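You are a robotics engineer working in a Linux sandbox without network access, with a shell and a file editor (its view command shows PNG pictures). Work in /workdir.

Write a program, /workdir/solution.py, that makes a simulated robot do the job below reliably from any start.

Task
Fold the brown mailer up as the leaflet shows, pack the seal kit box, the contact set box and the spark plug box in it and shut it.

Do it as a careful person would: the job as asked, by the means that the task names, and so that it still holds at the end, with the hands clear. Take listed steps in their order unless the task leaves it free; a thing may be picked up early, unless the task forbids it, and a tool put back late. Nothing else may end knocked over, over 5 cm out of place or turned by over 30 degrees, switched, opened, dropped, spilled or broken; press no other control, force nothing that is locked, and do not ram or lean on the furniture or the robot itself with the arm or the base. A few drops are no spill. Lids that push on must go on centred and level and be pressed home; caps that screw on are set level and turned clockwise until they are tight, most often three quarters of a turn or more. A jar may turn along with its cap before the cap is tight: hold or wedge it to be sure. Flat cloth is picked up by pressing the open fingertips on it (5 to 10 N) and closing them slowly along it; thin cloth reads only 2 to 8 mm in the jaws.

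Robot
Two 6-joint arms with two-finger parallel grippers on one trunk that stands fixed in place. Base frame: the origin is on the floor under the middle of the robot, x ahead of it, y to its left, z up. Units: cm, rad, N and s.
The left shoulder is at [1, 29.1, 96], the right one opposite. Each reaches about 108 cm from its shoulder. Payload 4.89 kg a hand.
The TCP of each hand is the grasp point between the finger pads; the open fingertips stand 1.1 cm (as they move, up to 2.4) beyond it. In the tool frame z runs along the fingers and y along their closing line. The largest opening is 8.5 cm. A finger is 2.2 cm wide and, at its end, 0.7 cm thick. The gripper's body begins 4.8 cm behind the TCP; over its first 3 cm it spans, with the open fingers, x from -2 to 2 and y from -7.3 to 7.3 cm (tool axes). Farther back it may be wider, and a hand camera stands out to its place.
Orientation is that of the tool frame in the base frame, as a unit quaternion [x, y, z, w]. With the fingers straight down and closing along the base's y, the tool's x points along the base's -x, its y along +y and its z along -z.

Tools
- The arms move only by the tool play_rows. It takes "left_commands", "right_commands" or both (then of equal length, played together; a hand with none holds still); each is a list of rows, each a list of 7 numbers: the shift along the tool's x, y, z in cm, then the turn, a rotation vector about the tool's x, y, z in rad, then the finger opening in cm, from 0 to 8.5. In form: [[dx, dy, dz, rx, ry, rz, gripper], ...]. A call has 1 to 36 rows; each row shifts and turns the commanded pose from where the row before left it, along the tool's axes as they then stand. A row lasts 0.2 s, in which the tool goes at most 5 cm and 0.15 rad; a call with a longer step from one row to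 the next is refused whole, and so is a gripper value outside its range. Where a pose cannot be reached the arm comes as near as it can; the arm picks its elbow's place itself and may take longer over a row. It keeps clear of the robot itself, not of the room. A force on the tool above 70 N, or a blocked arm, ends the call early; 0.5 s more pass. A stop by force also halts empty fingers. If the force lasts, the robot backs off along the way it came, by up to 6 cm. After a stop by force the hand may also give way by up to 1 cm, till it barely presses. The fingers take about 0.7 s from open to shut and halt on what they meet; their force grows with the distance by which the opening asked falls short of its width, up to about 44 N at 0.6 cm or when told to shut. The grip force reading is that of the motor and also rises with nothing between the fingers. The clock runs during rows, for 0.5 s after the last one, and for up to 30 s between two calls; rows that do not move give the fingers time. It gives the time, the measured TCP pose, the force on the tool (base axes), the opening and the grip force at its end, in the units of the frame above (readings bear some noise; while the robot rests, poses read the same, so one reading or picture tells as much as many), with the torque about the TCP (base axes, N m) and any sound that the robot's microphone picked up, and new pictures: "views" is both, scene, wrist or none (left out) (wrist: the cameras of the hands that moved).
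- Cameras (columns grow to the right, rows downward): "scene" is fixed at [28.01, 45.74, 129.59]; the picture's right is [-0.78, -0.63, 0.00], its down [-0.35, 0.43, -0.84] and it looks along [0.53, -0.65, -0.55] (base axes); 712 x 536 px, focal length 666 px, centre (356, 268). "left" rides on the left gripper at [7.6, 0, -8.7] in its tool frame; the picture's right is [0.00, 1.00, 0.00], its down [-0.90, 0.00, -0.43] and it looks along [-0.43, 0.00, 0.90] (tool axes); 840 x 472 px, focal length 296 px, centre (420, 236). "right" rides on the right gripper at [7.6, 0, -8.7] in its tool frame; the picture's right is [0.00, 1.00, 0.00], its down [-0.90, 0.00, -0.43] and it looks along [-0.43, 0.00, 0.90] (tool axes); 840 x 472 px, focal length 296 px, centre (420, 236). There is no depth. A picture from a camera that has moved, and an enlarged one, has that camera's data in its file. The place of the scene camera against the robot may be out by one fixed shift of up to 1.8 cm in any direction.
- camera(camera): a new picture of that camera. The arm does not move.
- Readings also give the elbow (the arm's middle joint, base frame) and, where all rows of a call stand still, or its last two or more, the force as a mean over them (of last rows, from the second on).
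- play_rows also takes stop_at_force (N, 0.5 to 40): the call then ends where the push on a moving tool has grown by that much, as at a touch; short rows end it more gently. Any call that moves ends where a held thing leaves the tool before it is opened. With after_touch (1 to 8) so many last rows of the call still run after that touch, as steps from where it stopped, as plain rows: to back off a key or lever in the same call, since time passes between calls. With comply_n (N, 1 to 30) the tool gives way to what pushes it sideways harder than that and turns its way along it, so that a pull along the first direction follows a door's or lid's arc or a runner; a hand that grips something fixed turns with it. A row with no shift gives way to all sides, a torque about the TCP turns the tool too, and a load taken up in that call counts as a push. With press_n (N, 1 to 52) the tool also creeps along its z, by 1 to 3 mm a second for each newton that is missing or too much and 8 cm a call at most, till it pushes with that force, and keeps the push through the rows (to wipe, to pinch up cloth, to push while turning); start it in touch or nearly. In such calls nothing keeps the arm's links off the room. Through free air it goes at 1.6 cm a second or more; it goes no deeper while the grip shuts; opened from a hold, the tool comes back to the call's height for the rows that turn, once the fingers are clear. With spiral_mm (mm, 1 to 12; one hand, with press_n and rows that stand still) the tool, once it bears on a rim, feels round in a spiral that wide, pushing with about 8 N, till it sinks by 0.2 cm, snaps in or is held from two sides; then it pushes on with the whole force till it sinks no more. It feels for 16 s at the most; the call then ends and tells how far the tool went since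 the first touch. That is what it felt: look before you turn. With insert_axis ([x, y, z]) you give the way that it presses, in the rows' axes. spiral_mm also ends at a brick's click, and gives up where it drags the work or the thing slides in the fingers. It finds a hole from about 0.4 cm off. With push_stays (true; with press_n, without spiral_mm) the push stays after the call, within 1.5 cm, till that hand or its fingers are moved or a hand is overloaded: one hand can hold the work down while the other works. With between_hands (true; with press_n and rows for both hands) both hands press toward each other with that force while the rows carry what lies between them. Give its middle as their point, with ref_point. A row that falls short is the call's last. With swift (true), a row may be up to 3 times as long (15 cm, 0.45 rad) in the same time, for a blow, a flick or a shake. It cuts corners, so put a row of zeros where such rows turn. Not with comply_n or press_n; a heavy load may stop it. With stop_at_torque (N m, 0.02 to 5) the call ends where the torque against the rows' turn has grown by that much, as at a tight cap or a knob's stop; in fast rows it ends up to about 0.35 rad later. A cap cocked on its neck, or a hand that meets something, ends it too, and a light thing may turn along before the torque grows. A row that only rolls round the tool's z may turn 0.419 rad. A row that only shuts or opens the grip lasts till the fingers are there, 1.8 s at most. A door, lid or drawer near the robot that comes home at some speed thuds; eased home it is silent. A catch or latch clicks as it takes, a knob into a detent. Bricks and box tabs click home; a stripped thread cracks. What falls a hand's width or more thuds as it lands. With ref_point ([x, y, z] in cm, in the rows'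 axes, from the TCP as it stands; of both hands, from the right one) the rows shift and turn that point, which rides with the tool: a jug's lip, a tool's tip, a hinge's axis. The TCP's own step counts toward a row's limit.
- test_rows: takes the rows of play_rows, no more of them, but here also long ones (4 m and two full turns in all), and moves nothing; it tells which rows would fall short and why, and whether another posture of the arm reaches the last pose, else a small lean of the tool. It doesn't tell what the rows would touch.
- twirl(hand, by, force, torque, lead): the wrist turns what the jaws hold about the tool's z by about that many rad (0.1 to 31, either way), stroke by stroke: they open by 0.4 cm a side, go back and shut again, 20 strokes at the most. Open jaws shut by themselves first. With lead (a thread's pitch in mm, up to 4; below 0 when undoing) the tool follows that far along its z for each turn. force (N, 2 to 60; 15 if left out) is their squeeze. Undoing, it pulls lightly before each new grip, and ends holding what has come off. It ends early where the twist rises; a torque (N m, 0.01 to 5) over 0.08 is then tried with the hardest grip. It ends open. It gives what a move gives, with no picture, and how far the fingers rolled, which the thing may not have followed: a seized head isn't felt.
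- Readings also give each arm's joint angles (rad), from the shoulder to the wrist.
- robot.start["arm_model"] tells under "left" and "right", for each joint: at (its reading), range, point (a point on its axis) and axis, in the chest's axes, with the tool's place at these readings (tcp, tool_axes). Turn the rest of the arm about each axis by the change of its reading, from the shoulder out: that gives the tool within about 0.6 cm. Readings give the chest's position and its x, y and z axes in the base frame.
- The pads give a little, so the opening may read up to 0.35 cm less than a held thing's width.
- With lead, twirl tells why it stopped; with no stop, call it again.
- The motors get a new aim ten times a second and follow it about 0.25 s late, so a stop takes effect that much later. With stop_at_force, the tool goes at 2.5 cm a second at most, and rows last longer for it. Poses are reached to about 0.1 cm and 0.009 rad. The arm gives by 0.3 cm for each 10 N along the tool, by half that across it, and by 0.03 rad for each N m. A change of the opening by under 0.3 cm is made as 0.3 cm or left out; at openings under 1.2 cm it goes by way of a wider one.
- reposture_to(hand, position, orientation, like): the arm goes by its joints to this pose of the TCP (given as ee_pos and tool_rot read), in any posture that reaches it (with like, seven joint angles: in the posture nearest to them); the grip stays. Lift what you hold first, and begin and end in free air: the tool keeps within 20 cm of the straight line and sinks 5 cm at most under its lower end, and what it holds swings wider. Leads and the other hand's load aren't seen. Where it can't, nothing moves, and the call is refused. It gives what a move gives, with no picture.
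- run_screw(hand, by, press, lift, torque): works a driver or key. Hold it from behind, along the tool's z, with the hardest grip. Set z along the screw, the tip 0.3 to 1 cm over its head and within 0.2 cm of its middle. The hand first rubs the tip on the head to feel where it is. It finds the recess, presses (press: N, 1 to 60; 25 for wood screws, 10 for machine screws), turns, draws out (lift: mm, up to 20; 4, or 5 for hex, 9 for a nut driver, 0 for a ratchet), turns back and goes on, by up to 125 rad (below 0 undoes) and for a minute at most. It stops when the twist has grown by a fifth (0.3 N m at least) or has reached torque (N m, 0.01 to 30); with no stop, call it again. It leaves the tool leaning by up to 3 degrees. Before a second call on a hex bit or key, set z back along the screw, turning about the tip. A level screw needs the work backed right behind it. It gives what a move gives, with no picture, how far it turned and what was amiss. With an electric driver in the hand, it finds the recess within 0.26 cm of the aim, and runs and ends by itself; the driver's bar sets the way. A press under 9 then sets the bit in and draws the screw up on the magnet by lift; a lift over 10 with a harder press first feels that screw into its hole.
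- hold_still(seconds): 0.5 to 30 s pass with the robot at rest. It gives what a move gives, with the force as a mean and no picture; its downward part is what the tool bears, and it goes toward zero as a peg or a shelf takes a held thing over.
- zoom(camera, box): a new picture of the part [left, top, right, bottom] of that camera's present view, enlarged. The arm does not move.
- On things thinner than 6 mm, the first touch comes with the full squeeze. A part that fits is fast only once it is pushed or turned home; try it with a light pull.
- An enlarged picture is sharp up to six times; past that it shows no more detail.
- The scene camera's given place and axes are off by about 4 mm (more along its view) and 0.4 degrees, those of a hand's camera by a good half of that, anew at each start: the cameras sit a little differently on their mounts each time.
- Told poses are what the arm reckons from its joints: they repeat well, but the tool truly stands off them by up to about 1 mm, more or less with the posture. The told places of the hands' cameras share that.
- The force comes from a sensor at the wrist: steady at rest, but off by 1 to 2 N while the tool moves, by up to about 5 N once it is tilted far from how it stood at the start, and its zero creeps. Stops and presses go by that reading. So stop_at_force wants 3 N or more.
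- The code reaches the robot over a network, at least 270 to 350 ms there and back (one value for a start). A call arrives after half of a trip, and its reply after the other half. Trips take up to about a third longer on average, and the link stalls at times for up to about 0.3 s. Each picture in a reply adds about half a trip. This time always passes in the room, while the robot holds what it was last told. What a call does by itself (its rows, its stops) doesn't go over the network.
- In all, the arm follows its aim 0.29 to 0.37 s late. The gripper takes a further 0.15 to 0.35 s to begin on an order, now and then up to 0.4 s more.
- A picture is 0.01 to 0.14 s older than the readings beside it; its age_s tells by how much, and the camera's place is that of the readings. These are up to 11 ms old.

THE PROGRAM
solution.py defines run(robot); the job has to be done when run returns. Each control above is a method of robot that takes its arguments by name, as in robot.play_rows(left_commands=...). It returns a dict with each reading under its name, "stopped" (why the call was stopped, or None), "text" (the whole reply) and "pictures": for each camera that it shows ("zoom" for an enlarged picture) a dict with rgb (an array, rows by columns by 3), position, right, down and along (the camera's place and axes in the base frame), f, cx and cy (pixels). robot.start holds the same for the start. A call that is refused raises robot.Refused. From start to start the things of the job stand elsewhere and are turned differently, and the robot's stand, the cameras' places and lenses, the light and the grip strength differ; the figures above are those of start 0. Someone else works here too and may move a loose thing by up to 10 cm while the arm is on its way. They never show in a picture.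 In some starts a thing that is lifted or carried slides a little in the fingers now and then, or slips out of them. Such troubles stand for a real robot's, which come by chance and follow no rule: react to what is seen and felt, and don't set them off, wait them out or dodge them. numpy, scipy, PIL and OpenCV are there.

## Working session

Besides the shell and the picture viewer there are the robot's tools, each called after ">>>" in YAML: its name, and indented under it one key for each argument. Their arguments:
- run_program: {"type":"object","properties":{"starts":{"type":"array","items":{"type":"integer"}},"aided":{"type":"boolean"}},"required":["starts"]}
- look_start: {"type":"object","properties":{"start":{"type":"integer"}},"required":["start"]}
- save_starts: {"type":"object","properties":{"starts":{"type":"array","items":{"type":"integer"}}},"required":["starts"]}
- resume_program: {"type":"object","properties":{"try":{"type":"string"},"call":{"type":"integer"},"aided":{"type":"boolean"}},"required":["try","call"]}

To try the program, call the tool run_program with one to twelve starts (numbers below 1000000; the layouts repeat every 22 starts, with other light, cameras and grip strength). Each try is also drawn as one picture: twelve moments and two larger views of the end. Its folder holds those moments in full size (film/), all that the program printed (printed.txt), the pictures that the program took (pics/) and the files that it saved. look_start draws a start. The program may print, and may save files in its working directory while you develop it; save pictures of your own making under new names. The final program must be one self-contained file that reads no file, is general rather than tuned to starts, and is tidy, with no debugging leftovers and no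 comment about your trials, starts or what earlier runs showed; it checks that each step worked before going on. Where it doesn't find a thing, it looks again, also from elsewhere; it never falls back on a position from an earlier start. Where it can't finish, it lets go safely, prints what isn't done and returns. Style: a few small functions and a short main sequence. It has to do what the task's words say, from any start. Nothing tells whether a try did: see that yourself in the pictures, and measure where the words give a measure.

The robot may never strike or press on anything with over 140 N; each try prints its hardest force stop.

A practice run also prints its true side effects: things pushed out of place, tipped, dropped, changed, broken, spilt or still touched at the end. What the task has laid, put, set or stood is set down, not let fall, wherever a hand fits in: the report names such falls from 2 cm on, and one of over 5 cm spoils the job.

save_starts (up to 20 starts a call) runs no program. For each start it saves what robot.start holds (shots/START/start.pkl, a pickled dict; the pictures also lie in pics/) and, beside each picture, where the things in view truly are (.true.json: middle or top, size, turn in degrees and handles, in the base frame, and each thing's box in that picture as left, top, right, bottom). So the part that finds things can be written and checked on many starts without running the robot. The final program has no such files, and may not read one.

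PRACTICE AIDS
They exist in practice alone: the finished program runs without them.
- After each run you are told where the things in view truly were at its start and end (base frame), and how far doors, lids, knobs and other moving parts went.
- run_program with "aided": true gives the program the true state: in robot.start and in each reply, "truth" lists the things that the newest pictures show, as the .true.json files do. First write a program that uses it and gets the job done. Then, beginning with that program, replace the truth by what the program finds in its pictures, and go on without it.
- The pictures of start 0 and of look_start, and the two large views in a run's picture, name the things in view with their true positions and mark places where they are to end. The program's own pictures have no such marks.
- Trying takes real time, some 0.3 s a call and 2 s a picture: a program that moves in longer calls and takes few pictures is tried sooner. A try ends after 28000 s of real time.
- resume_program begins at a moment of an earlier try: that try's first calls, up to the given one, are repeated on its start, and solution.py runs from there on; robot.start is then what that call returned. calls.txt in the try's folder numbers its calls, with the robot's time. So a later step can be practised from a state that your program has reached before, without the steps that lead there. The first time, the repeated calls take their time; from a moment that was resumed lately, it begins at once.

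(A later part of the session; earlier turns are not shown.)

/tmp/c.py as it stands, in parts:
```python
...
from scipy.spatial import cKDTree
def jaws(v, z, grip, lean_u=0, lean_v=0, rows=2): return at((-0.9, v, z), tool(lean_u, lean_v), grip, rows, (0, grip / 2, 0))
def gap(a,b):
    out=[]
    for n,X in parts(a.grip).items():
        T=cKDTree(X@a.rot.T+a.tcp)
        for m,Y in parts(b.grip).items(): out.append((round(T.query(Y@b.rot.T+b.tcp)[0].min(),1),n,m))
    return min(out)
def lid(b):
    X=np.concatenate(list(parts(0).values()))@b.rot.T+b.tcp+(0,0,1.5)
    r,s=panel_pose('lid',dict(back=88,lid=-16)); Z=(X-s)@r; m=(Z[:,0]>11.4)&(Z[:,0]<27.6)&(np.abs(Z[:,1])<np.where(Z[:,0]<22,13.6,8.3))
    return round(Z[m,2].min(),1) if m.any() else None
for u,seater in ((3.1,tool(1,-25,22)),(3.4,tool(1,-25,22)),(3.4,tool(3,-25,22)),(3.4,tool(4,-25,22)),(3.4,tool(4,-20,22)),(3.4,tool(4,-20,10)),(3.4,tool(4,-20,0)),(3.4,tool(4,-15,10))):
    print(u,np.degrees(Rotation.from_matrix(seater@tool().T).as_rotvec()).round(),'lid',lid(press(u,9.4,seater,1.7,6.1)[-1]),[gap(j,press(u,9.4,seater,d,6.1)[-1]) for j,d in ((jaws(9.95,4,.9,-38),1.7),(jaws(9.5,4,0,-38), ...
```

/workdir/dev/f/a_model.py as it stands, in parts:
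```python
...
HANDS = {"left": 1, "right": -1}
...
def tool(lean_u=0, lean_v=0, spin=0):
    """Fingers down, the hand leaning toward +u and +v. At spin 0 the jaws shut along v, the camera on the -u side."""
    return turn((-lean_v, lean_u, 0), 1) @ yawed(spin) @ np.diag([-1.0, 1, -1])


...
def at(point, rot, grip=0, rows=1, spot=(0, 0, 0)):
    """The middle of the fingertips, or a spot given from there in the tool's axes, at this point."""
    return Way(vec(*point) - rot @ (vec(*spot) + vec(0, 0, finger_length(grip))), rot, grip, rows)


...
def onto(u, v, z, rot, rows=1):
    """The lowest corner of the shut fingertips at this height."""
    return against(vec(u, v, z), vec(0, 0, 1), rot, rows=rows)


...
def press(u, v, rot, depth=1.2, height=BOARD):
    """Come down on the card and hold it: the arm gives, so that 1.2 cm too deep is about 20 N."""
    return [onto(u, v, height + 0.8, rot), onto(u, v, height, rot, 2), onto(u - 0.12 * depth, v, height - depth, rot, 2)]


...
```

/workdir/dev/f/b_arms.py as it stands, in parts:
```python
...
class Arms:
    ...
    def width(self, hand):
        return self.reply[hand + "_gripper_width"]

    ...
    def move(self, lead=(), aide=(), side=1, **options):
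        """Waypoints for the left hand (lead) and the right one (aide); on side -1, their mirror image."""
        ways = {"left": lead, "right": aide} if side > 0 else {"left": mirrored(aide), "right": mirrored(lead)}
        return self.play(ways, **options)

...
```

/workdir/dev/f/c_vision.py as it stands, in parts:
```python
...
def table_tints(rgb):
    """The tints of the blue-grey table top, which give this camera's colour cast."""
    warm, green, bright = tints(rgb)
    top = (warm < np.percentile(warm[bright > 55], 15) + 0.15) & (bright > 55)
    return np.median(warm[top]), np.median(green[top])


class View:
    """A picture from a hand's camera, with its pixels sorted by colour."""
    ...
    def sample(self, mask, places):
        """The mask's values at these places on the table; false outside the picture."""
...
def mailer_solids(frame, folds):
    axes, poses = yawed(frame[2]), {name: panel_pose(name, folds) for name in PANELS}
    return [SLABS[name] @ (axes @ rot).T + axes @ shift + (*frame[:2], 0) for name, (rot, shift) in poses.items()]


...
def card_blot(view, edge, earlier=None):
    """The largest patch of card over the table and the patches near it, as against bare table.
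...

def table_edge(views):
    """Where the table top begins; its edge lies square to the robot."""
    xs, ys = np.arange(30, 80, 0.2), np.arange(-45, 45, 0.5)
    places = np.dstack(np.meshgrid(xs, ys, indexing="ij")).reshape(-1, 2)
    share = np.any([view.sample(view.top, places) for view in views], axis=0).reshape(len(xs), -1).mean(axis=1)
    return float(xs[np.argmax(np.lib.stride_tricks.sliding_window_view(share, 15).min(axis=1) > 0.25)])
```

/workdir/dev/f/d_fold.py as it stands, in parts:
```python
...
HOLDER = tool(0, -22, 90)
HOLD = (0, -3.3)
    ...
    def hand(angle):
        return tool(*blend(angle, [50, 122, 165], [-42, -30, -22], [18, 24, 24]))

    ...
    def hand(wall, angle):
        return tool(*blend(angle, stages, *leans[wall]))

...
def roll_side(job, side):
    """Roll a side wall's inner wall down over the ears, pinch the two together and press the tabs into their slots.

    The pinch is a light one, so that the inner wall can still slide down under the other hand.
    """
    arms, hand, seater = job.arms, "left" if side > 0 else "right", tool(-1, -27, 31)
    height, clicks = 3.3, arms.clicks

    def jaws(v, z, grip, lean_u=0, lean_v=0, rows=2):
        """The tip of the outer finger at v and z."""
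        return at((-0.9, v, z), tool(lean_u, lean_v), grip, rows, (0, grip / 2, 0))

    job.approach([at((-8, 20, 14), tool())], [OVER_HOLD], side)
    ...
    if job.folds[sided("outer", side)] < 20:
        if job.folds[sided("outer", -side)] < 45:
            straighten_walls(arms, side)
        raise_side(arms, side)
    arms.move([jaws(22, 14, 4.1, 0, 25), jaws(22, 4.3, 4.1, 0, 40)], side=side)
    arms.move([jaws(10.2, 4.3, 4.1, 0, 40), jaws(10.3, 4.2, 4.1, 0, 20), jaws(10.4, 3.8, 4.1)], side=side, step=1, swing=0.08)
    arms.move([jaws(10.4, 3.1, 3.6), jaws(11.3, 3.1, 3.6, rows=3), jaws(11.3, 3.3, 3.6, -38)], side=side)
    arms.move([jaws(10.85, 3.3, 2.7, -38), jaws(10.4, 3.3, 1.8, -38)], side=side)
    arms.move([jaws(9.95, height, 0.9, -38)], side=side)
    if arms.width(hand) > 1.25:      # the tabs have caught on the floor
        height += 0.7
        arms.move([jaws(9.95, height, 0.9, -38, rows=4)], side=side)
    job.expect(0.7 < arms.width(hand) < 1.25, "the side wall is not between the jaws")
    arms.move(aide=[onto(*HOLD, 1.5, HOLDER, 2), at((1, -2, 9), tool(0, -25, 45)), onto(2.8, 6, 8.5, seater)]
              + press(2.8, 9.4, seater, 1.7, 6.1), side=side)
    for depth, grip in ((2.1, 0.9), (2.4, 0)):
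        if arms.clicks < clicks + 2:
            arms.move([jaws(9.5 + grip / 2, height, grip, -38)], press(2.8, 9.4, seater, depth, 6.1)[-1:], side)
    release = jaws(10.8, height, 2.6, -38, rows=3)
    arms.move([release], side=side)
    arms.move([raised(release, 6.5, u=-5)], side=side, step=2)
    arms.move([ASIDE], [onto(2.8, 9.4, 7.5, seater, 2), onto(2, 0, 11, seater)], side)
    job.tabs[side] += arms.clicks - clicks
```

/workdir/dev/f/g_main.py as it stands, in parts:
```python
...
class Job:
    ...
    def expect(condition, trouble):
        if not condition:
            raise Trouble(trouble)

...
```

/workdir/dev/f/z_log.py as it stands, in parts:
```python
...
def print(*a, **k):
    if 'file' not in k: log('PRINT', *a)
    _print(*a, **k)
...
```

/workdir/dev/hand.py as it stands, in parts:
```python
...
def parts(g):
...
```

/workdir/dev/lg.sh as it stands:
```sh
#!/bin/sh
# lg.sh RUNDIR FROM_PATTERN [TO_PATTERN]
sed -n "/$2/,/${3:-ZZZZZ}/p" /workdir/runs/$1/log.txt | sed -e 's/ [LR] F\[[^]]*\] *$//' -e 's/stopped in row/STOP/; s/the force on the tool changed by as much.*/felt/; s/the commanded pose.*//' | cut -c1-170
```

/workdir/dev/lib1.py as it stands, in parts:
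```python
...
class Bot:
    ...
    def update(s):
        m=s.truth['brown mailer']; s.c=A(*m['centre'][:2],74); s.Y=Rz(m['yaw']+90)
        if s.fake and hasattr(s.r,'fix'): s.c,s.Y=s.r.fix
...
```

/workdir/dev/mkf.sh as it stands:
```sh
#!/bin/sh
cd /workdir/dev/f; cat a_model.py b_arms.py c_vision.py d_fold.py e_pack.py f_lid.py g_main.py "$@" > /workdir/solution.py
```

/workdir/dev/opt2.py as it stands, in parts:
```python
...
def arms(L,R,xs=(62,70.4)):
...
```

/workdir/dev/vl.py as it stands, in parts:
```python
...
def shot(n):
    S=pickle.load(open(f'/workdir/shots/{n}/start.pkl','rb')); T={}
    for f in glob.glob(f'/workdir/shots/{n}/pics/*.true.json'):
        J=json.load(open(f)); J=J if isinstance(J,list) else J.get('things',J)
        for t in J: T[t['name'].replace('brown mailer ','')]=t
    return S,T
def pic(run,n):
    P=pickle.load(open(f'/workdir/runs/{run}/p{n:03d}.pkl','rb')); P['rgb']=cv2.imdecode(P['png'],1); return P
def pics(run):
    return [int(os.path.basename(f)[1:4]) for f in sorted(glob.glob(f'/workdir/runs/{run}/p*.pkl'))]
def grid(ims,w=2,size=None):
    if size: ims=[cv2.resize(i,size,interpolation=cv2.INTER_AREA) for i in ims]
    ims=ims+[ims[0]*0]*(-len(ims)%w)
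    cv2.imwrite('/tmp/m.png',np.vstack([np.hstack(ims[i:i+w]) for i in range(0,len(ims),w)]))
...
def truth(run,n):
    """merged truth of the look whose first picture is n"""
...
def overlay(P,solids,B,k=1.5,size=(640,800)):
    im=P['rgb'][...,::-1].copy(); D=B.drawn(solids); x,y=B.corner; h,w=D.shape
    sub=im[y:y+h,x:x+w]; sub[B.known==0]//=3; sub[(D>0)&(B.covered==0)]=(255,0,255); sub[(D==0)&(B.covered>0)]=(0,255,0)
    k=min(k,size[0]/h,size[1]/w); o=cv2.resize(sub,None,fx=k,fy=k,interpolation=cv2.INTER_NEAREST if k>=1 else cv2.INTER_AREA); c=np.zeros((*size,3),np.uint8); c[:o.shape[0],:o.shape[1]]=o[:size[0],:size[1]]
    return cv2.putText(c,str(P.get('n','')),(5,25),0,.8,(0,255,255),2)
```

```bash
cd /workdir/dev; ./lg.sh 038_start6 "^176 " "^201 " | cut -c1-140; cat vl.py; cat tv.py
```

```text
176 roll_side:34 t437 L [-5.9,9.5,9.8] F[-2,-1,2] g2.64/0
177 roll_side:35 t439 L [-7.9,24.1,16.0] F[0,0,1] R [1.9,-0.0,11.3] F[1,0,-1] 
178 _park2:0 t441 L [-3.0,22.1,25.0] F[0,0,1] R [-3.2,-22.1,24.8] F[-1,0,1] 
    SEE True [62.34,1.9,0.28] amiss 0.0093 front=42 back=86 lid=-12 frontE=113 backE=96 outer=90 top=90 inner=90 frontER=110 backER=92 (13s)
    err [-0.26,-0.1,0.28] front_ear:90(true) front_ear_r:89(true)
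181 roll_side:12 t459 L [-0.1,4.0,10.0] F[0,0,1] R [-8.0,-20.0,14.0] F[-1,0,1] 
184 roll_side:13 t463 L [-0.1,3.3,0.7] F[-5,1,28]
185 lift_edge:8 t467 L F[-5,1,27] R [0.0,-24.1,0.0] F[1,0,2] 
186 lift_edge:9 t470 L F[-4,1,27] R [-0.0,-22.9,0.0] F[0,-6,1] 
187 lift_edge:10 t473 L F[-4,1,27] R [0.0,-21.3,4.2] F[0,-9,6] 
188 lift_edge:11 t475 L F[-4,1,28] R [0.0,-24.1,0.1] F[0,0,1] 
189 lift_edge:12 t479 L F[-4,1,27] R [0.0,-21.1,1.0] F[0,0,-2] 
190 raise_side:12 t482 L F[-4,1,27] R [-0.1,-16.1,5.8] F[-1,-1,-3] 
191 raise_side:13 t486 L F[-4,1,26] R [-0.0,-7.3,6.7] F[0,-2,3] 
192 raise_side:16 t489 L F[-4,1,27] R [-0.1,-9.1,14.0] F[-1,0,0] 
193 roll_side:18 t491 L F[-1,2,27] R [-0.8,-20.5,5.7] F[1,1,0] g4.08/0 
194 roll_side:19 t497 L F[-1,2,27] R [-0.8,-8.3,4.0] F[1,1,6] g4.52/2 
195 roll_side:20 t500 L F[0,1,27] R [-0.8,-9.1,4.3] F[3,13,20] g4.28/8 
196 roll_side:21 t508 L F[-2,1,6] R [-1.0,-9.1,3.9] F[-2,3,3] g1.88/1 STOP 4 (right hand): the held thing left the tool; 
197 roll_side:21 t509 L [0.0,3.2,0.7] F[-4,0,28] R [-1.0,-9.2,3.9] F[-3,9,12] g2.00/5 
198 roll_side:22 t511 L F[-3,0,29] R [-1.0,-9.1,3.9] F[-4,11,12] g1.88/23 
199 roll_side:25 t513 L F[-4,0,29] R [-0.9,-9.2,3.9] F[-2,12,-4] g1.76/21 
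PRINT roll the right wall in till its tabs click: the side wall is not between the jaws
200 let_go:10 t516 L [0.0,3.2,0.7] F[-4,1,29] R [-1.0,-9.2,4.0] F[-1,1,2] g3.32/0 
201 let_go:15 t518 L [-0.3,6.7,23.8] F[1,0,0] R [-6.4,-9.5,24.2] F[0,1,0] g3.28/0 
"""offline vision helpers"""
import pickle,glob,json,cv2,numpy as np,os,sys
def shot(n):
    S=pickle.load(open(f'/workdir/shots/{n}/start.pkl','rb')); T={}
    for f in glob.glob(f'/workdir/shots/{n}/pics/*.true.json'):
        J=json.load(open(f)); J=J if isinstance(J,list) else J.get('things',J)
        for t in J: T[t['name'].replace('brown mailer ','')]=t
    return S,T
def pic(run,n):
    P=pickle.load(open(f'/workdir/runs/{run}/p{n:03d}.pkl','rb')); P['rgb']=cv2.imdecode(P['png'],1); return P
def pics(run):
    return [int(os.path.basename(f)[1:4]) for f in sorted(glob.glob(f'/workdir/runs/{run}/p*.pkl'))]
def grid(ims,w=2,size=None):
    if size: ims=[cv2.resize(i,size,interpolation=cv2.INTER_AREA) for i in ims]
    ims=ims+[ims[0]*0]*(-len(ims)%w)
    cv2.imwrite('/tmp/m.png',np.vstack([np.hstack(ims[i:i+w]) for i in range(0,len(ims),w)]))
EDGE={'20':46,'13':52,'5':62,'16':42}
def edge_of(run): return EDGE[run.split('start')[1]]
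TN={'front wall':'front','back wall':'back','lid':'lid','tuck flap':'tuck'}
for _a,_b in (('left',''),('right','_r')):
    for _k,_v in {'front ear':'front_ear','back ear':'back_ear','lid wing':'wing','outer wall':'outer','wall top':'top','inner wall':'inner'}.items(): TN[_a+' '+_k]=_v+_b
def truth(run,n):
    """merged truth of the look whose first picture is n"""
    T={}
    for k in (n,n+1): T.update(pic(run,k)['truth'])
    f=f'/workdir/runs/{run}/t{n+2:03d}.pkl'
    if os.path.exists(f): T.update(pickle.load(open(f,'rb')))
    m=T.get('brown mailer'); fr=None
    if m:
        fr=np.array([*m['centre'][:2],(m['yaw']+90+180)%360-180])
        for k in ('outer wall','inner wall','wall top'):
            if 'left '+k in T and 'right '+k in T:
                d=np.array(T['left '+k]['centre'])-T['right '+k]['centre']; fr[2]=np.degrees(np.arctan2(-d[0],d[1]))
    return fr,{TN[k]:t['now'] for k,t in T.items() if 'now' in t},T
def overlay(P,solids,B,k=1.5,size=(640,800)):
    im=P['rgb'][...,::-1].copy(); D=B.drawn(solids); x,y=B.corner; h,w=D.shape
    sub=im[y:y+h,x:x+w]; sub[B.known==0]//=3; sub[(D>0)&(B.covered==0)]=(255,0,255); sub[(D==0)&(B.covered>0)]=(0,255,0)
    k=min(k,size[0]/h,size[1]/w); o=cv2.resize(sub,None,fx=k,fy=k,interpolation=cv2.INTER_NEAREST if k>=1 else cv2.INTER_AREA); c=np.zeros((*size,3),np.uint8); c[:o.shape[0],:o.shape[1]]=o[:size[0],:size[1]]
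    return cv2.putText(c,str(P.get('n','')),(5,25),0,.8,(0,255,255),2)
"""replay the looks of runs through the tracker: tv.py RUN..."""
import sys,time; sys.path.insert(0,'/workdir/dev')
from vl import *
exec(open('/workdir/dev/f/a_model.py').read()); exec(open('/workdir/dev/f/c_vision.py').read())
def brief(f): return ' '.join('%s=%s'%(k.replace('_ear','E').replace('_r','R'),a) for k,a in f.items())
def setup(run):
    W={n:pic(run,n)['where'] for n in pics(run)}; cal=[n for n in W if 'calib' in W[n]]; flat={k:0 for k in PANELS}
    casts={P['hand']:table_tints(P['rgb']) for P in (pic(run,n) for n in list(W)[:2])}; M={h:np.zeros(6) for h in HANDS}
    def view(n): P=pic(run,n); return View(P['hand'],P,casts[P['hand']],M[P['hand']],P['table'][P['hand']])
    if cal:
        lk=[n for n in W if n<cal[0]][-2:]; Bs=[card_blot(view(n),edge_of(run)) for n in lk+cal]; M.update(fit_mounts(Bs,truth(run,lk[0])[0],flat)[1])
    E={}
    def blot(n):
        V=view(n); return card_blot(V,edge_of(run),E.get(V.hand) if cal and n>cal[0] else None)
    if cal:
        for B in Bs[:2]: mark_clutter(B.view,truth(run,lk[0])[0],flat); E[B.view.hand]=B.view
    view.blot=blot
    return W,view
if __name__=='__main__':
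  for run in sys.argv[1:]:
    W,view=setup(run); print('==',run); folds={k:0. for k in PANELS}; frame=None; prev=dict(folds); ims=[]
    for n in [n for n in W if '_look' in W[n]][::2]:
        P=pic(run,n); tr,tf,T=truth(run,n); Bs=[view.blot(k) for k in (n,n+1)]
        exp={k:a for k,a in P['folds'].items() if a!=prev[k] and a==int(a) and isinstance(a,int)}; prev={**P['folds'],**tf}
        t=time.time()
        frame,folds,amiss=track_mailer(Bs,search_mailer(Bs,folds) if frame is None else P['frame'],folds,exp)
        d=wrap(frame-tr) if tr is not None else frame
        print(n,d.round(2),'%.4f %.0fs'%(amiss,time.time()-t),brief({k:'%.0f/%s'%(folds[k],'%.0f'%tf[k] if k in tf else '?') for k in folds if k in exp or (k in tf and abs(tf[k]-folds[k])>6)}))
        if 'IP' in os.environ:
            nxt=[k for k in W if k>n+1]; nxt=nxt[:min([i for i,k in enumerate(nxt) if '_look' in W[k]]+[99])]; ip=[k for k in nxt if 'in_place' in W[k]][:2]
            if ip:
                B2=[view.blot(k) for k in ip]; out=[]
                for sh in ((0,0,0),(2,0,0),(0,2,0),(-2,0,0),(7,3,0),(-3,-8,0)):
                    f0=frame+sh; f1,st=fit_mailer(B2,f0,folds,[k for k in PANELS if abs(folds[k])>3],(16,10,6,4))
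                    out.append('%.1f/%.3f/%.3f'%(np.linalg.norm((f1-f0)[:2]),mismatch(B2,mailer_solids(f1,st)),mismatch(B2,mailer_solids(f0,folds),12)))
                print('    IP',ip,*out,[int(np.count_nonzero(b.covered)/1000) for b in B2])
        if amiss>float(os.environ.get('SHOW',9)): ims+=[overlay(pic(run,n+i),mailer_solids(frame,folds),Bs[i],size=(450,600)) for i in (0,1)]
    if ims: grid(ims[:6],2)
```

```bash
cd /workdir/dev; cat > ov.py <<'E'
"""ov.py RUN:N ... -> /tmp/m.png picture | classes, with the job's state after that look (or truth with T=1)"""
import sys; sys.path.insert(0,'/workdir/dev')
from vl import *
exec(open('/workdir/dev/f/a_model.py').read()); exec(open('/workdir/dev/f/c_vision.py').read())
def view(P): J=P['job']; h=P['hand']; return View(h,P,J['casts'][h],J['mounts'][h],P['table'][h])
if __name__=='__main__':
    ims=[]
    for a in sys.argv[1:]:
        run,n=a.split(':'); n=int(n); P=pic(run,n); V=view(P); B=card_blot(V,P['job']['edge'])
        N=pic(run,[k for k in pics(run) if k>n+1][0]); fr,folds=N['frame'],dict(N['folds'])
        if 'T' in os.environ: folds.update(truth(run,n if P['hand']=='left' else n-1)[1])
        x,y=B.corner; h,w=B.known.shape; sub=P['rgb'][y:y+h,x:x+w,::-1]; k=min(1.6,400/h,520/w); c=np.zeros((400,520,3),np.uint8); o=cv2.resize(sub,None,fx=k,fy=k); c[:o.shape[0],:o.shape[1]]=o[:400,:520]
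        ims+=[c,overlay(P,mailer_solids(fr,folds),B,1.6,(400,520))]; print(a,P['job']['edge'],np.round(P['job']['casts'][P['hand']],2),B.corner)
    grid(ims,2)
E
grep -B1 "SEE" ../runs/038_start11/log.txt | grep park | cut -d' ' -f1 | tr '\n' ' '; python3 ov.py 038_start6:179 038_start6:180 038_start11:$(grep -B1 "frontE=-4 " ../runs/038_start11/log.txt | head -1 | awk '{print $1+1}')
```

```text
4 14 28 37 40 50 69 88 100 108 117 129 141 153 165 177 189 038_start6:179 52.59999999999992 [-0.07  0.01] [ 0 75]
038_start6:180 52.59999999999992 [-0.08  0.01] [102  42]
038_start11:130 52.79999999999992 [-0.09  0.03] [ 0 53]
```

View /tmp/m.png

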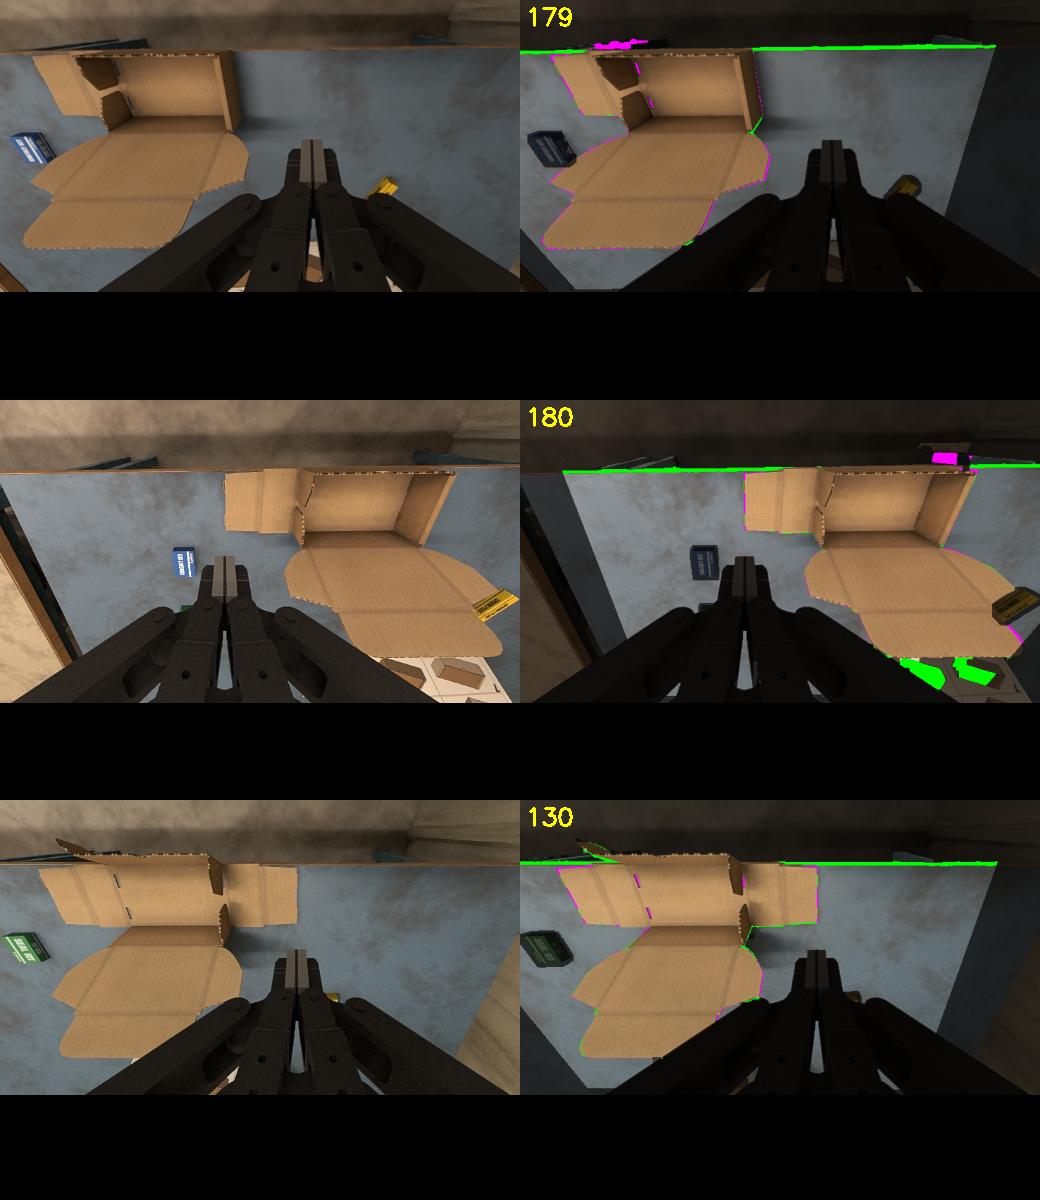

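```bash
cd /workdir/dev; cat > te.py <<'E'
import sys; sys.path.insert(0,'/workdir/dev')
from vl import *
exec(open('/workdir/dev/f/a_model.py').read()); exec(open('/workdir/dev/f/c_vision.py').read())
EDGES=[57,57,47,47,57,62,57,52,52,57,57,57,57,52,57,42,42,47,52,52,46,52]
def per(v,thr,win):
    xs, ys = np.arange(30, 80, 0.2), np.arange(-45, 45, 0.5)
    places = np.dstack(np.meshgrid(xs, ys, indexing="ij")).reshape(-1, 2)
    share = v.sample(v.top, places).reshape(len(xs), -1).mean(axis=1)
    ok=np.lib.stride_tricks.sliding_window_view(share, win).min(axis=1) > thr
    return xs[np.argmax(ok)] if ok.any() else 99
for n in list(range(26))+[44,45]:
    S,T=shot(n); V=[View(h,S['pictures'][h],table_tints(S['pictures'][h]['rgb']),np.zeros(6),74) for h in HANDS]
    for run in sorted(glob.glob(f'/workdir/runs/03[1-9]_start{n}'))[:1]:
        run=os.path.basename(run)
        for k in pics(run)[:2]: P=pic(run,k); V.append(View(P['hand'],P,table_tints(S['pictures'][P['hand']]['rgb']),np.zeros(6),74))
    print(n,EDGES[n%22],'old %.1f'%table_edge(V),[np.round([per(v,t,w) for v in V],1).tolist() for t,w in ((.12,15),(.2,25))])
E
python3 te.py
```

```text
0 57 old 57.2 [[53.2, 57.2], [57.2, 57.2]]
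1 57 old 57.0 [[51.0, 57.2], [57.0, 57.2]]
2 47 old 47.2 [[47.2, 47.4, 47.2, 47.4], [47.2, 47.4, 47.2, 47.4]]
3 47 old 47.0 [[47.0, 47.4, 47.0, 47.4], [47.0, 47.4, 47.0, 47.4]]
4 57 old 57.2 [[57.4, 57.4, 57.4, 57.2], [57.4, 57.4, 57.4, 57.2]]
5 62 old 58.2 [[62.0, 58.0, 62.2, 62.4], [62.0, 62.4, 62.2, 62.4]]
6 57 old 52.6 [[57.2, 52.0, 57.2, 56.8], [57.2, 56.8, 57.2, 57.0]]
7 52 old 52.2 [[52.4, 52.2, 52.4, 52.2], [52.4, 52.2, 52.4, 52.4]]
8 52 old 52.2 [[53.6, 52.2], [53.6, 52.2]]
9 57 old 53.2 [[57.2, 57.0, 53.2, 57.2], [57.2, 57.2, 57.2, 57.2]]
10 57 old 56.8 [[57.2, 56.8], [57.2, 56.8]]
11 57 old 52.8 [[51.8, 56.8, 57.4, 53.0], [57.4, 56.8, 57.4, 57.0]]
12 57 old 57.2 [[53.0, 57.4], [57.2, 57.4]]
13 52 old 52.2 [[52.6, 52.4, 52.6, 52.2], [52.6, 52.4, 52.6, 52.2]]
14 57 old 56.8 [[57.2, 56.8, 53.0, 56.6], [57.2, 56.8, 57.4, 56.8]]
15 42 old 47.2 [[54.6, 47.2], [54.6, 47.2]]
16 42 old 42.2 [[42.2, 42.4, 47.2, 47.2], [42.2, 42.4, 47.2, 47.2]]
17 47 old 47.4 [[47.6, 47.4], [47.6, 47.4]]
18 52 old 52.2 [[52.2, 52.2], [52.4, 52.2]]
19 52 old 52.2 [[52.2, 52.4], [52.2, 52.4]]
20 46 old 47.4 [[49.8, 53.2, 47.4, 47.4], [49.8, 53.2, 47.6, 47.4]]
21 52 old 52.0 [[52.0, 52.0], [52.0, 52.2]]
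22 57 old 57.4 [[57.4, 57.4], [57.4, 57.4]]
23 57 old 57.0 [[57.0, 52.2], [69.4, 57.4]]
24 47 old 47.2 [[47.0, 51.8], [47.2, 52.0]]
25 47 old 47.2 [[47.2, 49.6], [47.2, 49.6]]
44 57 old 57.2 [[52.4, 57.4], [57.2, 57.4]]
45 57 old 57.2 [[57.0, 57.2], [57.0, 57.2]]
```

```bash
cd /workdir/dev; grep -A1 "SEE" ../runs/038_start6/log.txt | grep -E "SEE|err" | tail -12 | cut -c1-110; python3 - <<'E'
s=open('/tmp/c.py').read()
s=s[:s.index('for u,seater')].replace("at((-0.9, v, z)","at((U, v, z)")+'''
E=np.array([(u,v,z) for u in (-5.8,-5.5) for v in np.arange(-9.5,9.6,.1) for z in (5.9,5.5)])
def front(j):
    return min((round(cKDTree(E).query(X@j.rot.T+j.tcp)[0].min(),2),n) for n,X in parts(j.grip).items())
for U,lean,us,se in ((-.9,-38,2.8,tool(-1,-27,31)),(-.9,-38,3.1,tool(1,-25,22)),(-.5,-38,3.1,tool(-1,-27,31)),(-.5,-38,3.1,tool(-1,-27,36)),(-.4,-40,3.1,tool(-2,-27,34)),(-.2,-42,3.1,tool(-2,-27,34)),(0,-42,3.3,tool(-2,-27,34))):
    print(U,lean,us,[front(j) for j in (jaws(11.3,3.3,3.6,lean),jaws(9.5,3.3,0.9,lean))],'lid',lid(press(us,9.4,se,1.9,6.1)[-1]),[gap(j,press(us,9.4,se,1.9,6.1)[-1]) for j in (jaws(9.5,4,0,lean),jaws(10.8,4,2.6,lean))])
'''
exec(s)
E
```

```text
    SEE True [62.41,1.9,-0.26] amiss 0.0029 front=52 back=63 lid=-16 frontE=101 backE=96 frontER=98 backER=89 
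    err [-0.09,0.0,-0.26] front_ear_r:89(true)
    SEE True [62.34,1.9,0.28] amiss 0.0093 front=42 back=86 lid=-12 frontE=113 backE=96 outer=90 top=90 inner=
    err [-0.26,-0.1,0.28] front_ear:90(true) front_ear_r:89(true)
    SEE True [61.59,1.75,-3.63] amiss 0.0063 front=41 back=88 lid=-15 frontE=114 backE=96 outer=89 top=90 inne
    err [-0.11,-0.15,0.37] front_ear:90(true) front_ear_r:88(true) top_r:58(true) inner_r:40(true)
    SEE True [61.53,1.54,-3.35] amiss 0.0099 front=38 back=89 lid=-16 frontE=113 backE=96 outer=89 top=90 inne
    err [-0.07,-0.16,0.65] front_ear:90(true) front_ear_r:90(true) top_r:70(true) inner_r:109(true)
    SEE True [61.57,1.35,-2.75] amiss 0.0094 front=34 back=90 lid=-17 frontE=113 backE=96 outer=89 top=90 inne
    err [-0.03,-0.05,0.25] front_ear:90(true) front_ear_r:90(true) top_r:70(true) inner_r:109(true)
    SEE True [61.53,1.17,-2.34] amiss 0.0097 front=40 back=90 lid=-17 frontE=134 backE=96 outer=90 top=90 inne
    err [0.03,-0.13,0.66] front_ear:90(true) front_ear_r:90(true) top_r:70(true) inner_r:109(true)
-0.9 -38 2.8 [(np.float64(0.17), 'link'), (np.float64(0.17), 'link')] lid 0.5 [(np.float64(1.1), 'link', 'cam'), (np.float64(0.8), 'link', 'cam')]
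-0.9 -38 3.1 [(np.float64(0.17), 'link'), (np.float64(0.17), 'link')] lid 0.4 [(np.float64(0.2), 'link', 'cam'), (np.float64(0.1), 'link', 'cam')]
-0.5 -38 3.1 [(np.float64(0.46), 'link'), (np.float64(0.46), 'link')] lid 0.2 [(np.float64(1.0), 'link', 'cam'), (np.float64(0.8), 'link', 'cam')]
-0.5 -38 3.1 [(np.float64(0.46), 'link'), (np.float64(0.46), 'link')] lid -0.0 [(np.float64(1.0), 'box', 'link'), (np.float64(1.0), 'box', 'link')]
-0.4 -40 3.1 [(np.float64(0.36), 'link'), (np.float64(0.36), 'link')] lid 0.2 [(np.float64(1.1), 'box', 'link'), (np.float64(1.1), 'box', 'link')]
-0.2 -42 3.1 [(np.float64(0.31), 'link'), (np.float64(0.31), 'link')] lid 0.2 [(np.float64(1.0), 'tip', 'tip'), (np.float64(1.1), 'link', 'cam')]
0 -42 3.3 [(np.float64(0.48), 'link'), (np.float64(0.48), 'link')] lid 0.0 [(np.float64(1.0), 'tip', 'tip'), (np.float64(1.1), 'link', 'cam')]
```

```bash
cd /workdir/dev; python3 - <<'E'
p='f/d_fold.py'; s=open(p).read()
old=s[s.index("    arms.move([jaws(9.95, height, 0.9, -38)], side=side)"):s.index("    release = jaws(10.8")]
new='''    for height in (3.3, 4.0):      # if the tabs catch on the floor, lifting the wall a little frees them
        if arms.width(hand) > 1.02:
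            arms.move([jaws(9.5, height, 0, -38, rows=3)], side=side)
            release = jaws(10.8, height, 2.6, -38, rows=3)
    job.expect(0.7 < arms.width(hand) < 1.2, "the side wall is not between the jaws")
    arms.move(aide=[onto(*HOLD, 1.5, HOLDER, 2), at((1, -2, 9), tool(0, -25, 45)), onto(3.1, 6, 8.5, seater)]
              + press(3.1, 9.4, seater, 1.9, 6.1), side=side)
'''
new='''    arms.move([jaws(9.5, height, 0, -38)], side=side)
    if arms.width(hand) > 1.02:      # the tabs have caught on the floor
        height += 0.7
        arms.move([jaws(9.5, height, 0, -38, rows=4)], side=side)
    job.expect(0.7 < arms.width(hand) < 1.2, "the side wall is not between the jaws")
    arms.move(aide=[onto(*HOLD, 1.5, HOLDER, 2), at((1, -2, 9), tool(0, -25, 45)), onto(3.1, 6, 8.5, seater)]
              + press(3.1, 9.4, seater, 1.9, 6.1), side=side)
'''
s=s.replace(old,new).replace("onto(2.8, 9.4, 7.5, seater, 2)","onto(3.1, 9.4, 7.5, seater, 2)").replace("at((-0.9, v, z), tool(lean_u","at((-0.5, v, z), tool(lean_u")
s=s.replace("    The pinch is a light one, so that the inner wall can still slide down under the other hand.\n","    The pinch brings the tabs over the slots; they drop in when it is let go while the other hand bears on the ridge.\n")
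open(p,'w').write(s)
p='f/c_vision.py'; s=open(p).read()
old=s[s.index("def table_edge"):]
new='''def table_edge(views):
    """Where the table top begins; its edge lies square to the robot. Views that miss the edge put it too far off."""
    xs, ys = np.arange(30, 80, 0.2), np.arange(-45, 45, 0.5)
    places, edges = np.dstack(np.meshgrid(xs, ys, indexing="ij")).reshape(-1, 2), []
    for view in views:
        share = view.sample(view.top, places).reshape(len(xs), -1).mean(axis=1)
        edges.append(xs[np.argmax(np.r_[np.lib.stride_tricks.sliding_window_view(share, 25).min(axis=1) > 0.2, True])])
    return float(sorted(edges)[1])


'''
s=s.replace(old,new); open(p,'w').write(s)
E
sed -n '/^def roll_side/,$p' f/d_fold.py; python3 te.py | grep -E "^(2|3|4|5|6|7|9|11|14) " | cut -c1-20
grep -hE "PRINT|IN_PLACE" ../runs/038_start{4,7}/log.txt | cut -c1-150;  grep -h "BOX" ../runs/038_start*/log.txt | cut -c1-100 | head -50
```

```text
def roll_side(job, side):
    """Roll a side wall's inner wall down over the ears, pinch the two together and press the tabs into their slots.

    The pinch brings the tabs over the slots; they drop in when it is let go while the other hand bears on the ridge.
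    """
    arms, hand, seater = job.arms, "left" if side > 0 else "right", tool(-1, -27, 31)
    height, clicks = 3.3, arms.clicks

    def jaws(v, z, grip, lean_u=0, lean_v=0, rows=2):
        """The tip of the outer finger at v and z."""
        return at((-0.5, v, z), tool(lean_u, lean_v), grip, rows, (0, grip / 2, 0))

    job.approach([at((-8, 20, 14), tool())], [OVER_HOLD], side)
    arms.move(aide=press(*HOLD, HOLDER), side=side)
    if job.folds[sided("outer", side)] < 20:
        if job.folds[sided("outer", -side)] < 45:
            straighten_walls(arms, side)
        raise_side(arms, side)
    arms.move([jaws(22, 14, 4.1, 0, 25), jaws(22, 4.3, 4.1, 0, 40)], side=side)
    arms.move([jaws(10.2, 4.3, 4.1, 0, 40), jaws(10.3, 4.2, 4.1, 0, 20), jaws(10.4, 3.8, 4.1)], side=side, step=1, swing=0.08)
    arms.move([jaws(10.4, 3.1, 3.6), jaws(11.3, 3.1, 3.6, rows=3), jaws(11.3, 3.3, 3.6, -38)], side=side)
    arms.move([jaws(10.85, 3.3, 2.7, -38), jaws(10.4, 3.3, 1.8, -38)], side=side)
    arms.move([jaws(9.5, height, 0, -38)], side=side)
    if arms.width(hand) > 1.02:      # the tabs have caught on the floor
        height += 0.7
        arms.move([jaws(9.5, height, 0, -38, rows=4)], side=side)
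    job.expect(0.7 < arms.width(hand) < 1.2, "the side wall is not between the jaws")
    arms.move(aide=[onto(*HOLD, 1.5, HOLDER, 2), at((1, -2, 9), tool(0, -25, 45)), onto(3.1, 6, 8.5, seater)]
              + press(3.1, 9.4, seater, 1.9, 6.1), side=side)
    release = jaws(10.8, height, 2.6, -38, rows=3)
    arms.move([release], side=side)
    arms.move([raised(release, 6.5, u=-5)], side=side, step=2)
    arms.move([ASIDE], [onto(3.1, 9.4, 7.5, seater, 2), onto(2, 0, 11, seater)], side)
    job.tabs[side] += arms.clicks - clicks


2 47 old 47.2 [[47.2
3 47 old 47.0 [[47.0
4 57 old 57.4 [[57.4
5 62 old 62.2 [[62.0
6 57 old 57.0 [[57.2
7 52 old 52.4 [[52.4
9 57 old 57.2 [[57.2
11 57 old 57.0 [[51.
14 57 old 56.8 [[57.
PRINT The mailer is folded, packed and shut.
PRINT The mailer is folded, packed and shut.
    BOX spark plug box [80.6,23.1,-48.38]  true [80.5,23.1,75.1,132.0]
    BOX seal kit box [76.46,-17.15,83.03]  true [76.4,-17.2,74.9,-97.0]
    BOX contact set box [81.51,-1.56,52.5]  true [81.4,-1.6,74.9,52.0]
    BOX contact set box [93.76,-19.97,-11.17]  true [93.7,-20.0,74.9,169.0]
    BOX spark plug box [97.09,41.91,91.51]  true [96.8,41.8,75.1,92.0]
    BOX seal kit box [80.6,-25.68,40.78]  true [80.5,-25.7,74.9,-139.0]
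    BOX seal kit box [66.84,-5.48,-3.37]  true [66.6,-5.3,75.2,177.0]
    BOX contact set box [90.72,-30.98,179.72]  true [90.6,-31.0,74.9,180.0]
    BOX contact set box [67.66,5.79,177.14]  true [67.0,5.7,75.2,179.0]
    BOX seal kit box [66.89,-5.48,176.15]  true [66.6,-5.3,75.2,177.0]
    BOX spark plug box [87.97,42.77,-0.29]  true [87.8,42.5,75.1,180.0]
    BOX spark plug box [67.4,0.62,-1.82]  true [66.9,0.5,75.4,178.0]
    BOX contact set box [67.65,6.03,-0.92]  true [67.0,5.7,75.2,179.0]
    BOX seal kit box [67.19,-5.36,-2.28]  true [66.6,-5.3,75.2,177.0]
    BOX seal kit box [95.88,-19.32,33.14]  true [96.1,-19.3,74.9,-147.0]
    BOX contact set box [67.78,-22.56,134.45]  true [67.7,-22.6,74.9,134.0]
    BOX contact set box [89.4,-12.12,97.42]  true [89.5,-12.3,74.9,-82.0]
    BOX spark plug box [90.6,26.57,-48.83]  true [90.5,26.8,75.1,132.0]
    BOX seal kit box [78.34,-25.38,-41.8]  true [78.3,-25.5,74.9,-42.0]
    BOX seal kit box [63.53,-1.43,180.62]  true [63.4,-1.3,75.2,0.0]
    BOX contact set box [88.49,-21.91,0.35]  true [88.6,-22.0,74.9,180.0]
    BOX seal kit box [63.48,-1.39,180.6]  true [63.4,-1.3,75.2,0.0]
    BOX contact set box [62.97,10.08,178.3]  true [62.9,9.9,75.2,-178.0]
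    BOX spark plug box [89.95,38.12,0.3]  true [90.0,38.0,75.1,-180.0]
    BOX seal kit box [63.52,-1.33,1.63]  true [63.4,-1.3,75.2,0.0]
    BOX contact set box [63.23,10.16,-2.12]  true [62.9,9.9,75.2,-178.0]
    BOX spark plug box [63.18,4.71,0.89]  true [62.9,4.6,75.4,-179.0]
    BOX seal kit box [96.04,-23.96,171.55]  true [96.0,-23.9,74.9,172.0]
    BOX contact set box [86.65,-24.11,7.32]  true [85.1,-23.4,74.9,92.0]
    BOX contact set box [87.36,-24.79,-7.55]  true [85.1,-23.4,74.9,92.0]
    BOX contact set box [87.39,-24.83,-7.47]  true [85.1,-23.4,74.9,92.0]
    BOX contact set box [86.67,-24.2,4.17]  true [85.1,-23.4,74.9,92.0]
    BOX contact set box [86.67,-24.01,9.72]  true [85.1,-23.4,74.9,92.0]
    BOX contact set box [87.41,-24.71,-5.84]  true [85.1,-23.4,74.9,92.0]
    BOX contact set box [87.4,-24.7,-5.93]  true [85.1,-23.4,74.9,92.0]
    BOX contact set box [87.32,-24.57,-4.06]  true [85.1,-23.4,74.9,92.0]
    BOX contact set box [87.38,-24.58,-5.4]  true [85.1,-23.4,74.9,92.0]
    BOX contact set box [86.74,-24.51,-4.01]  true [85.1,-23.4,74.9,92.0]
```

```bash
cd /workdir/dev; ./mkf.sh z_log.py
```

```text
(no output)
```

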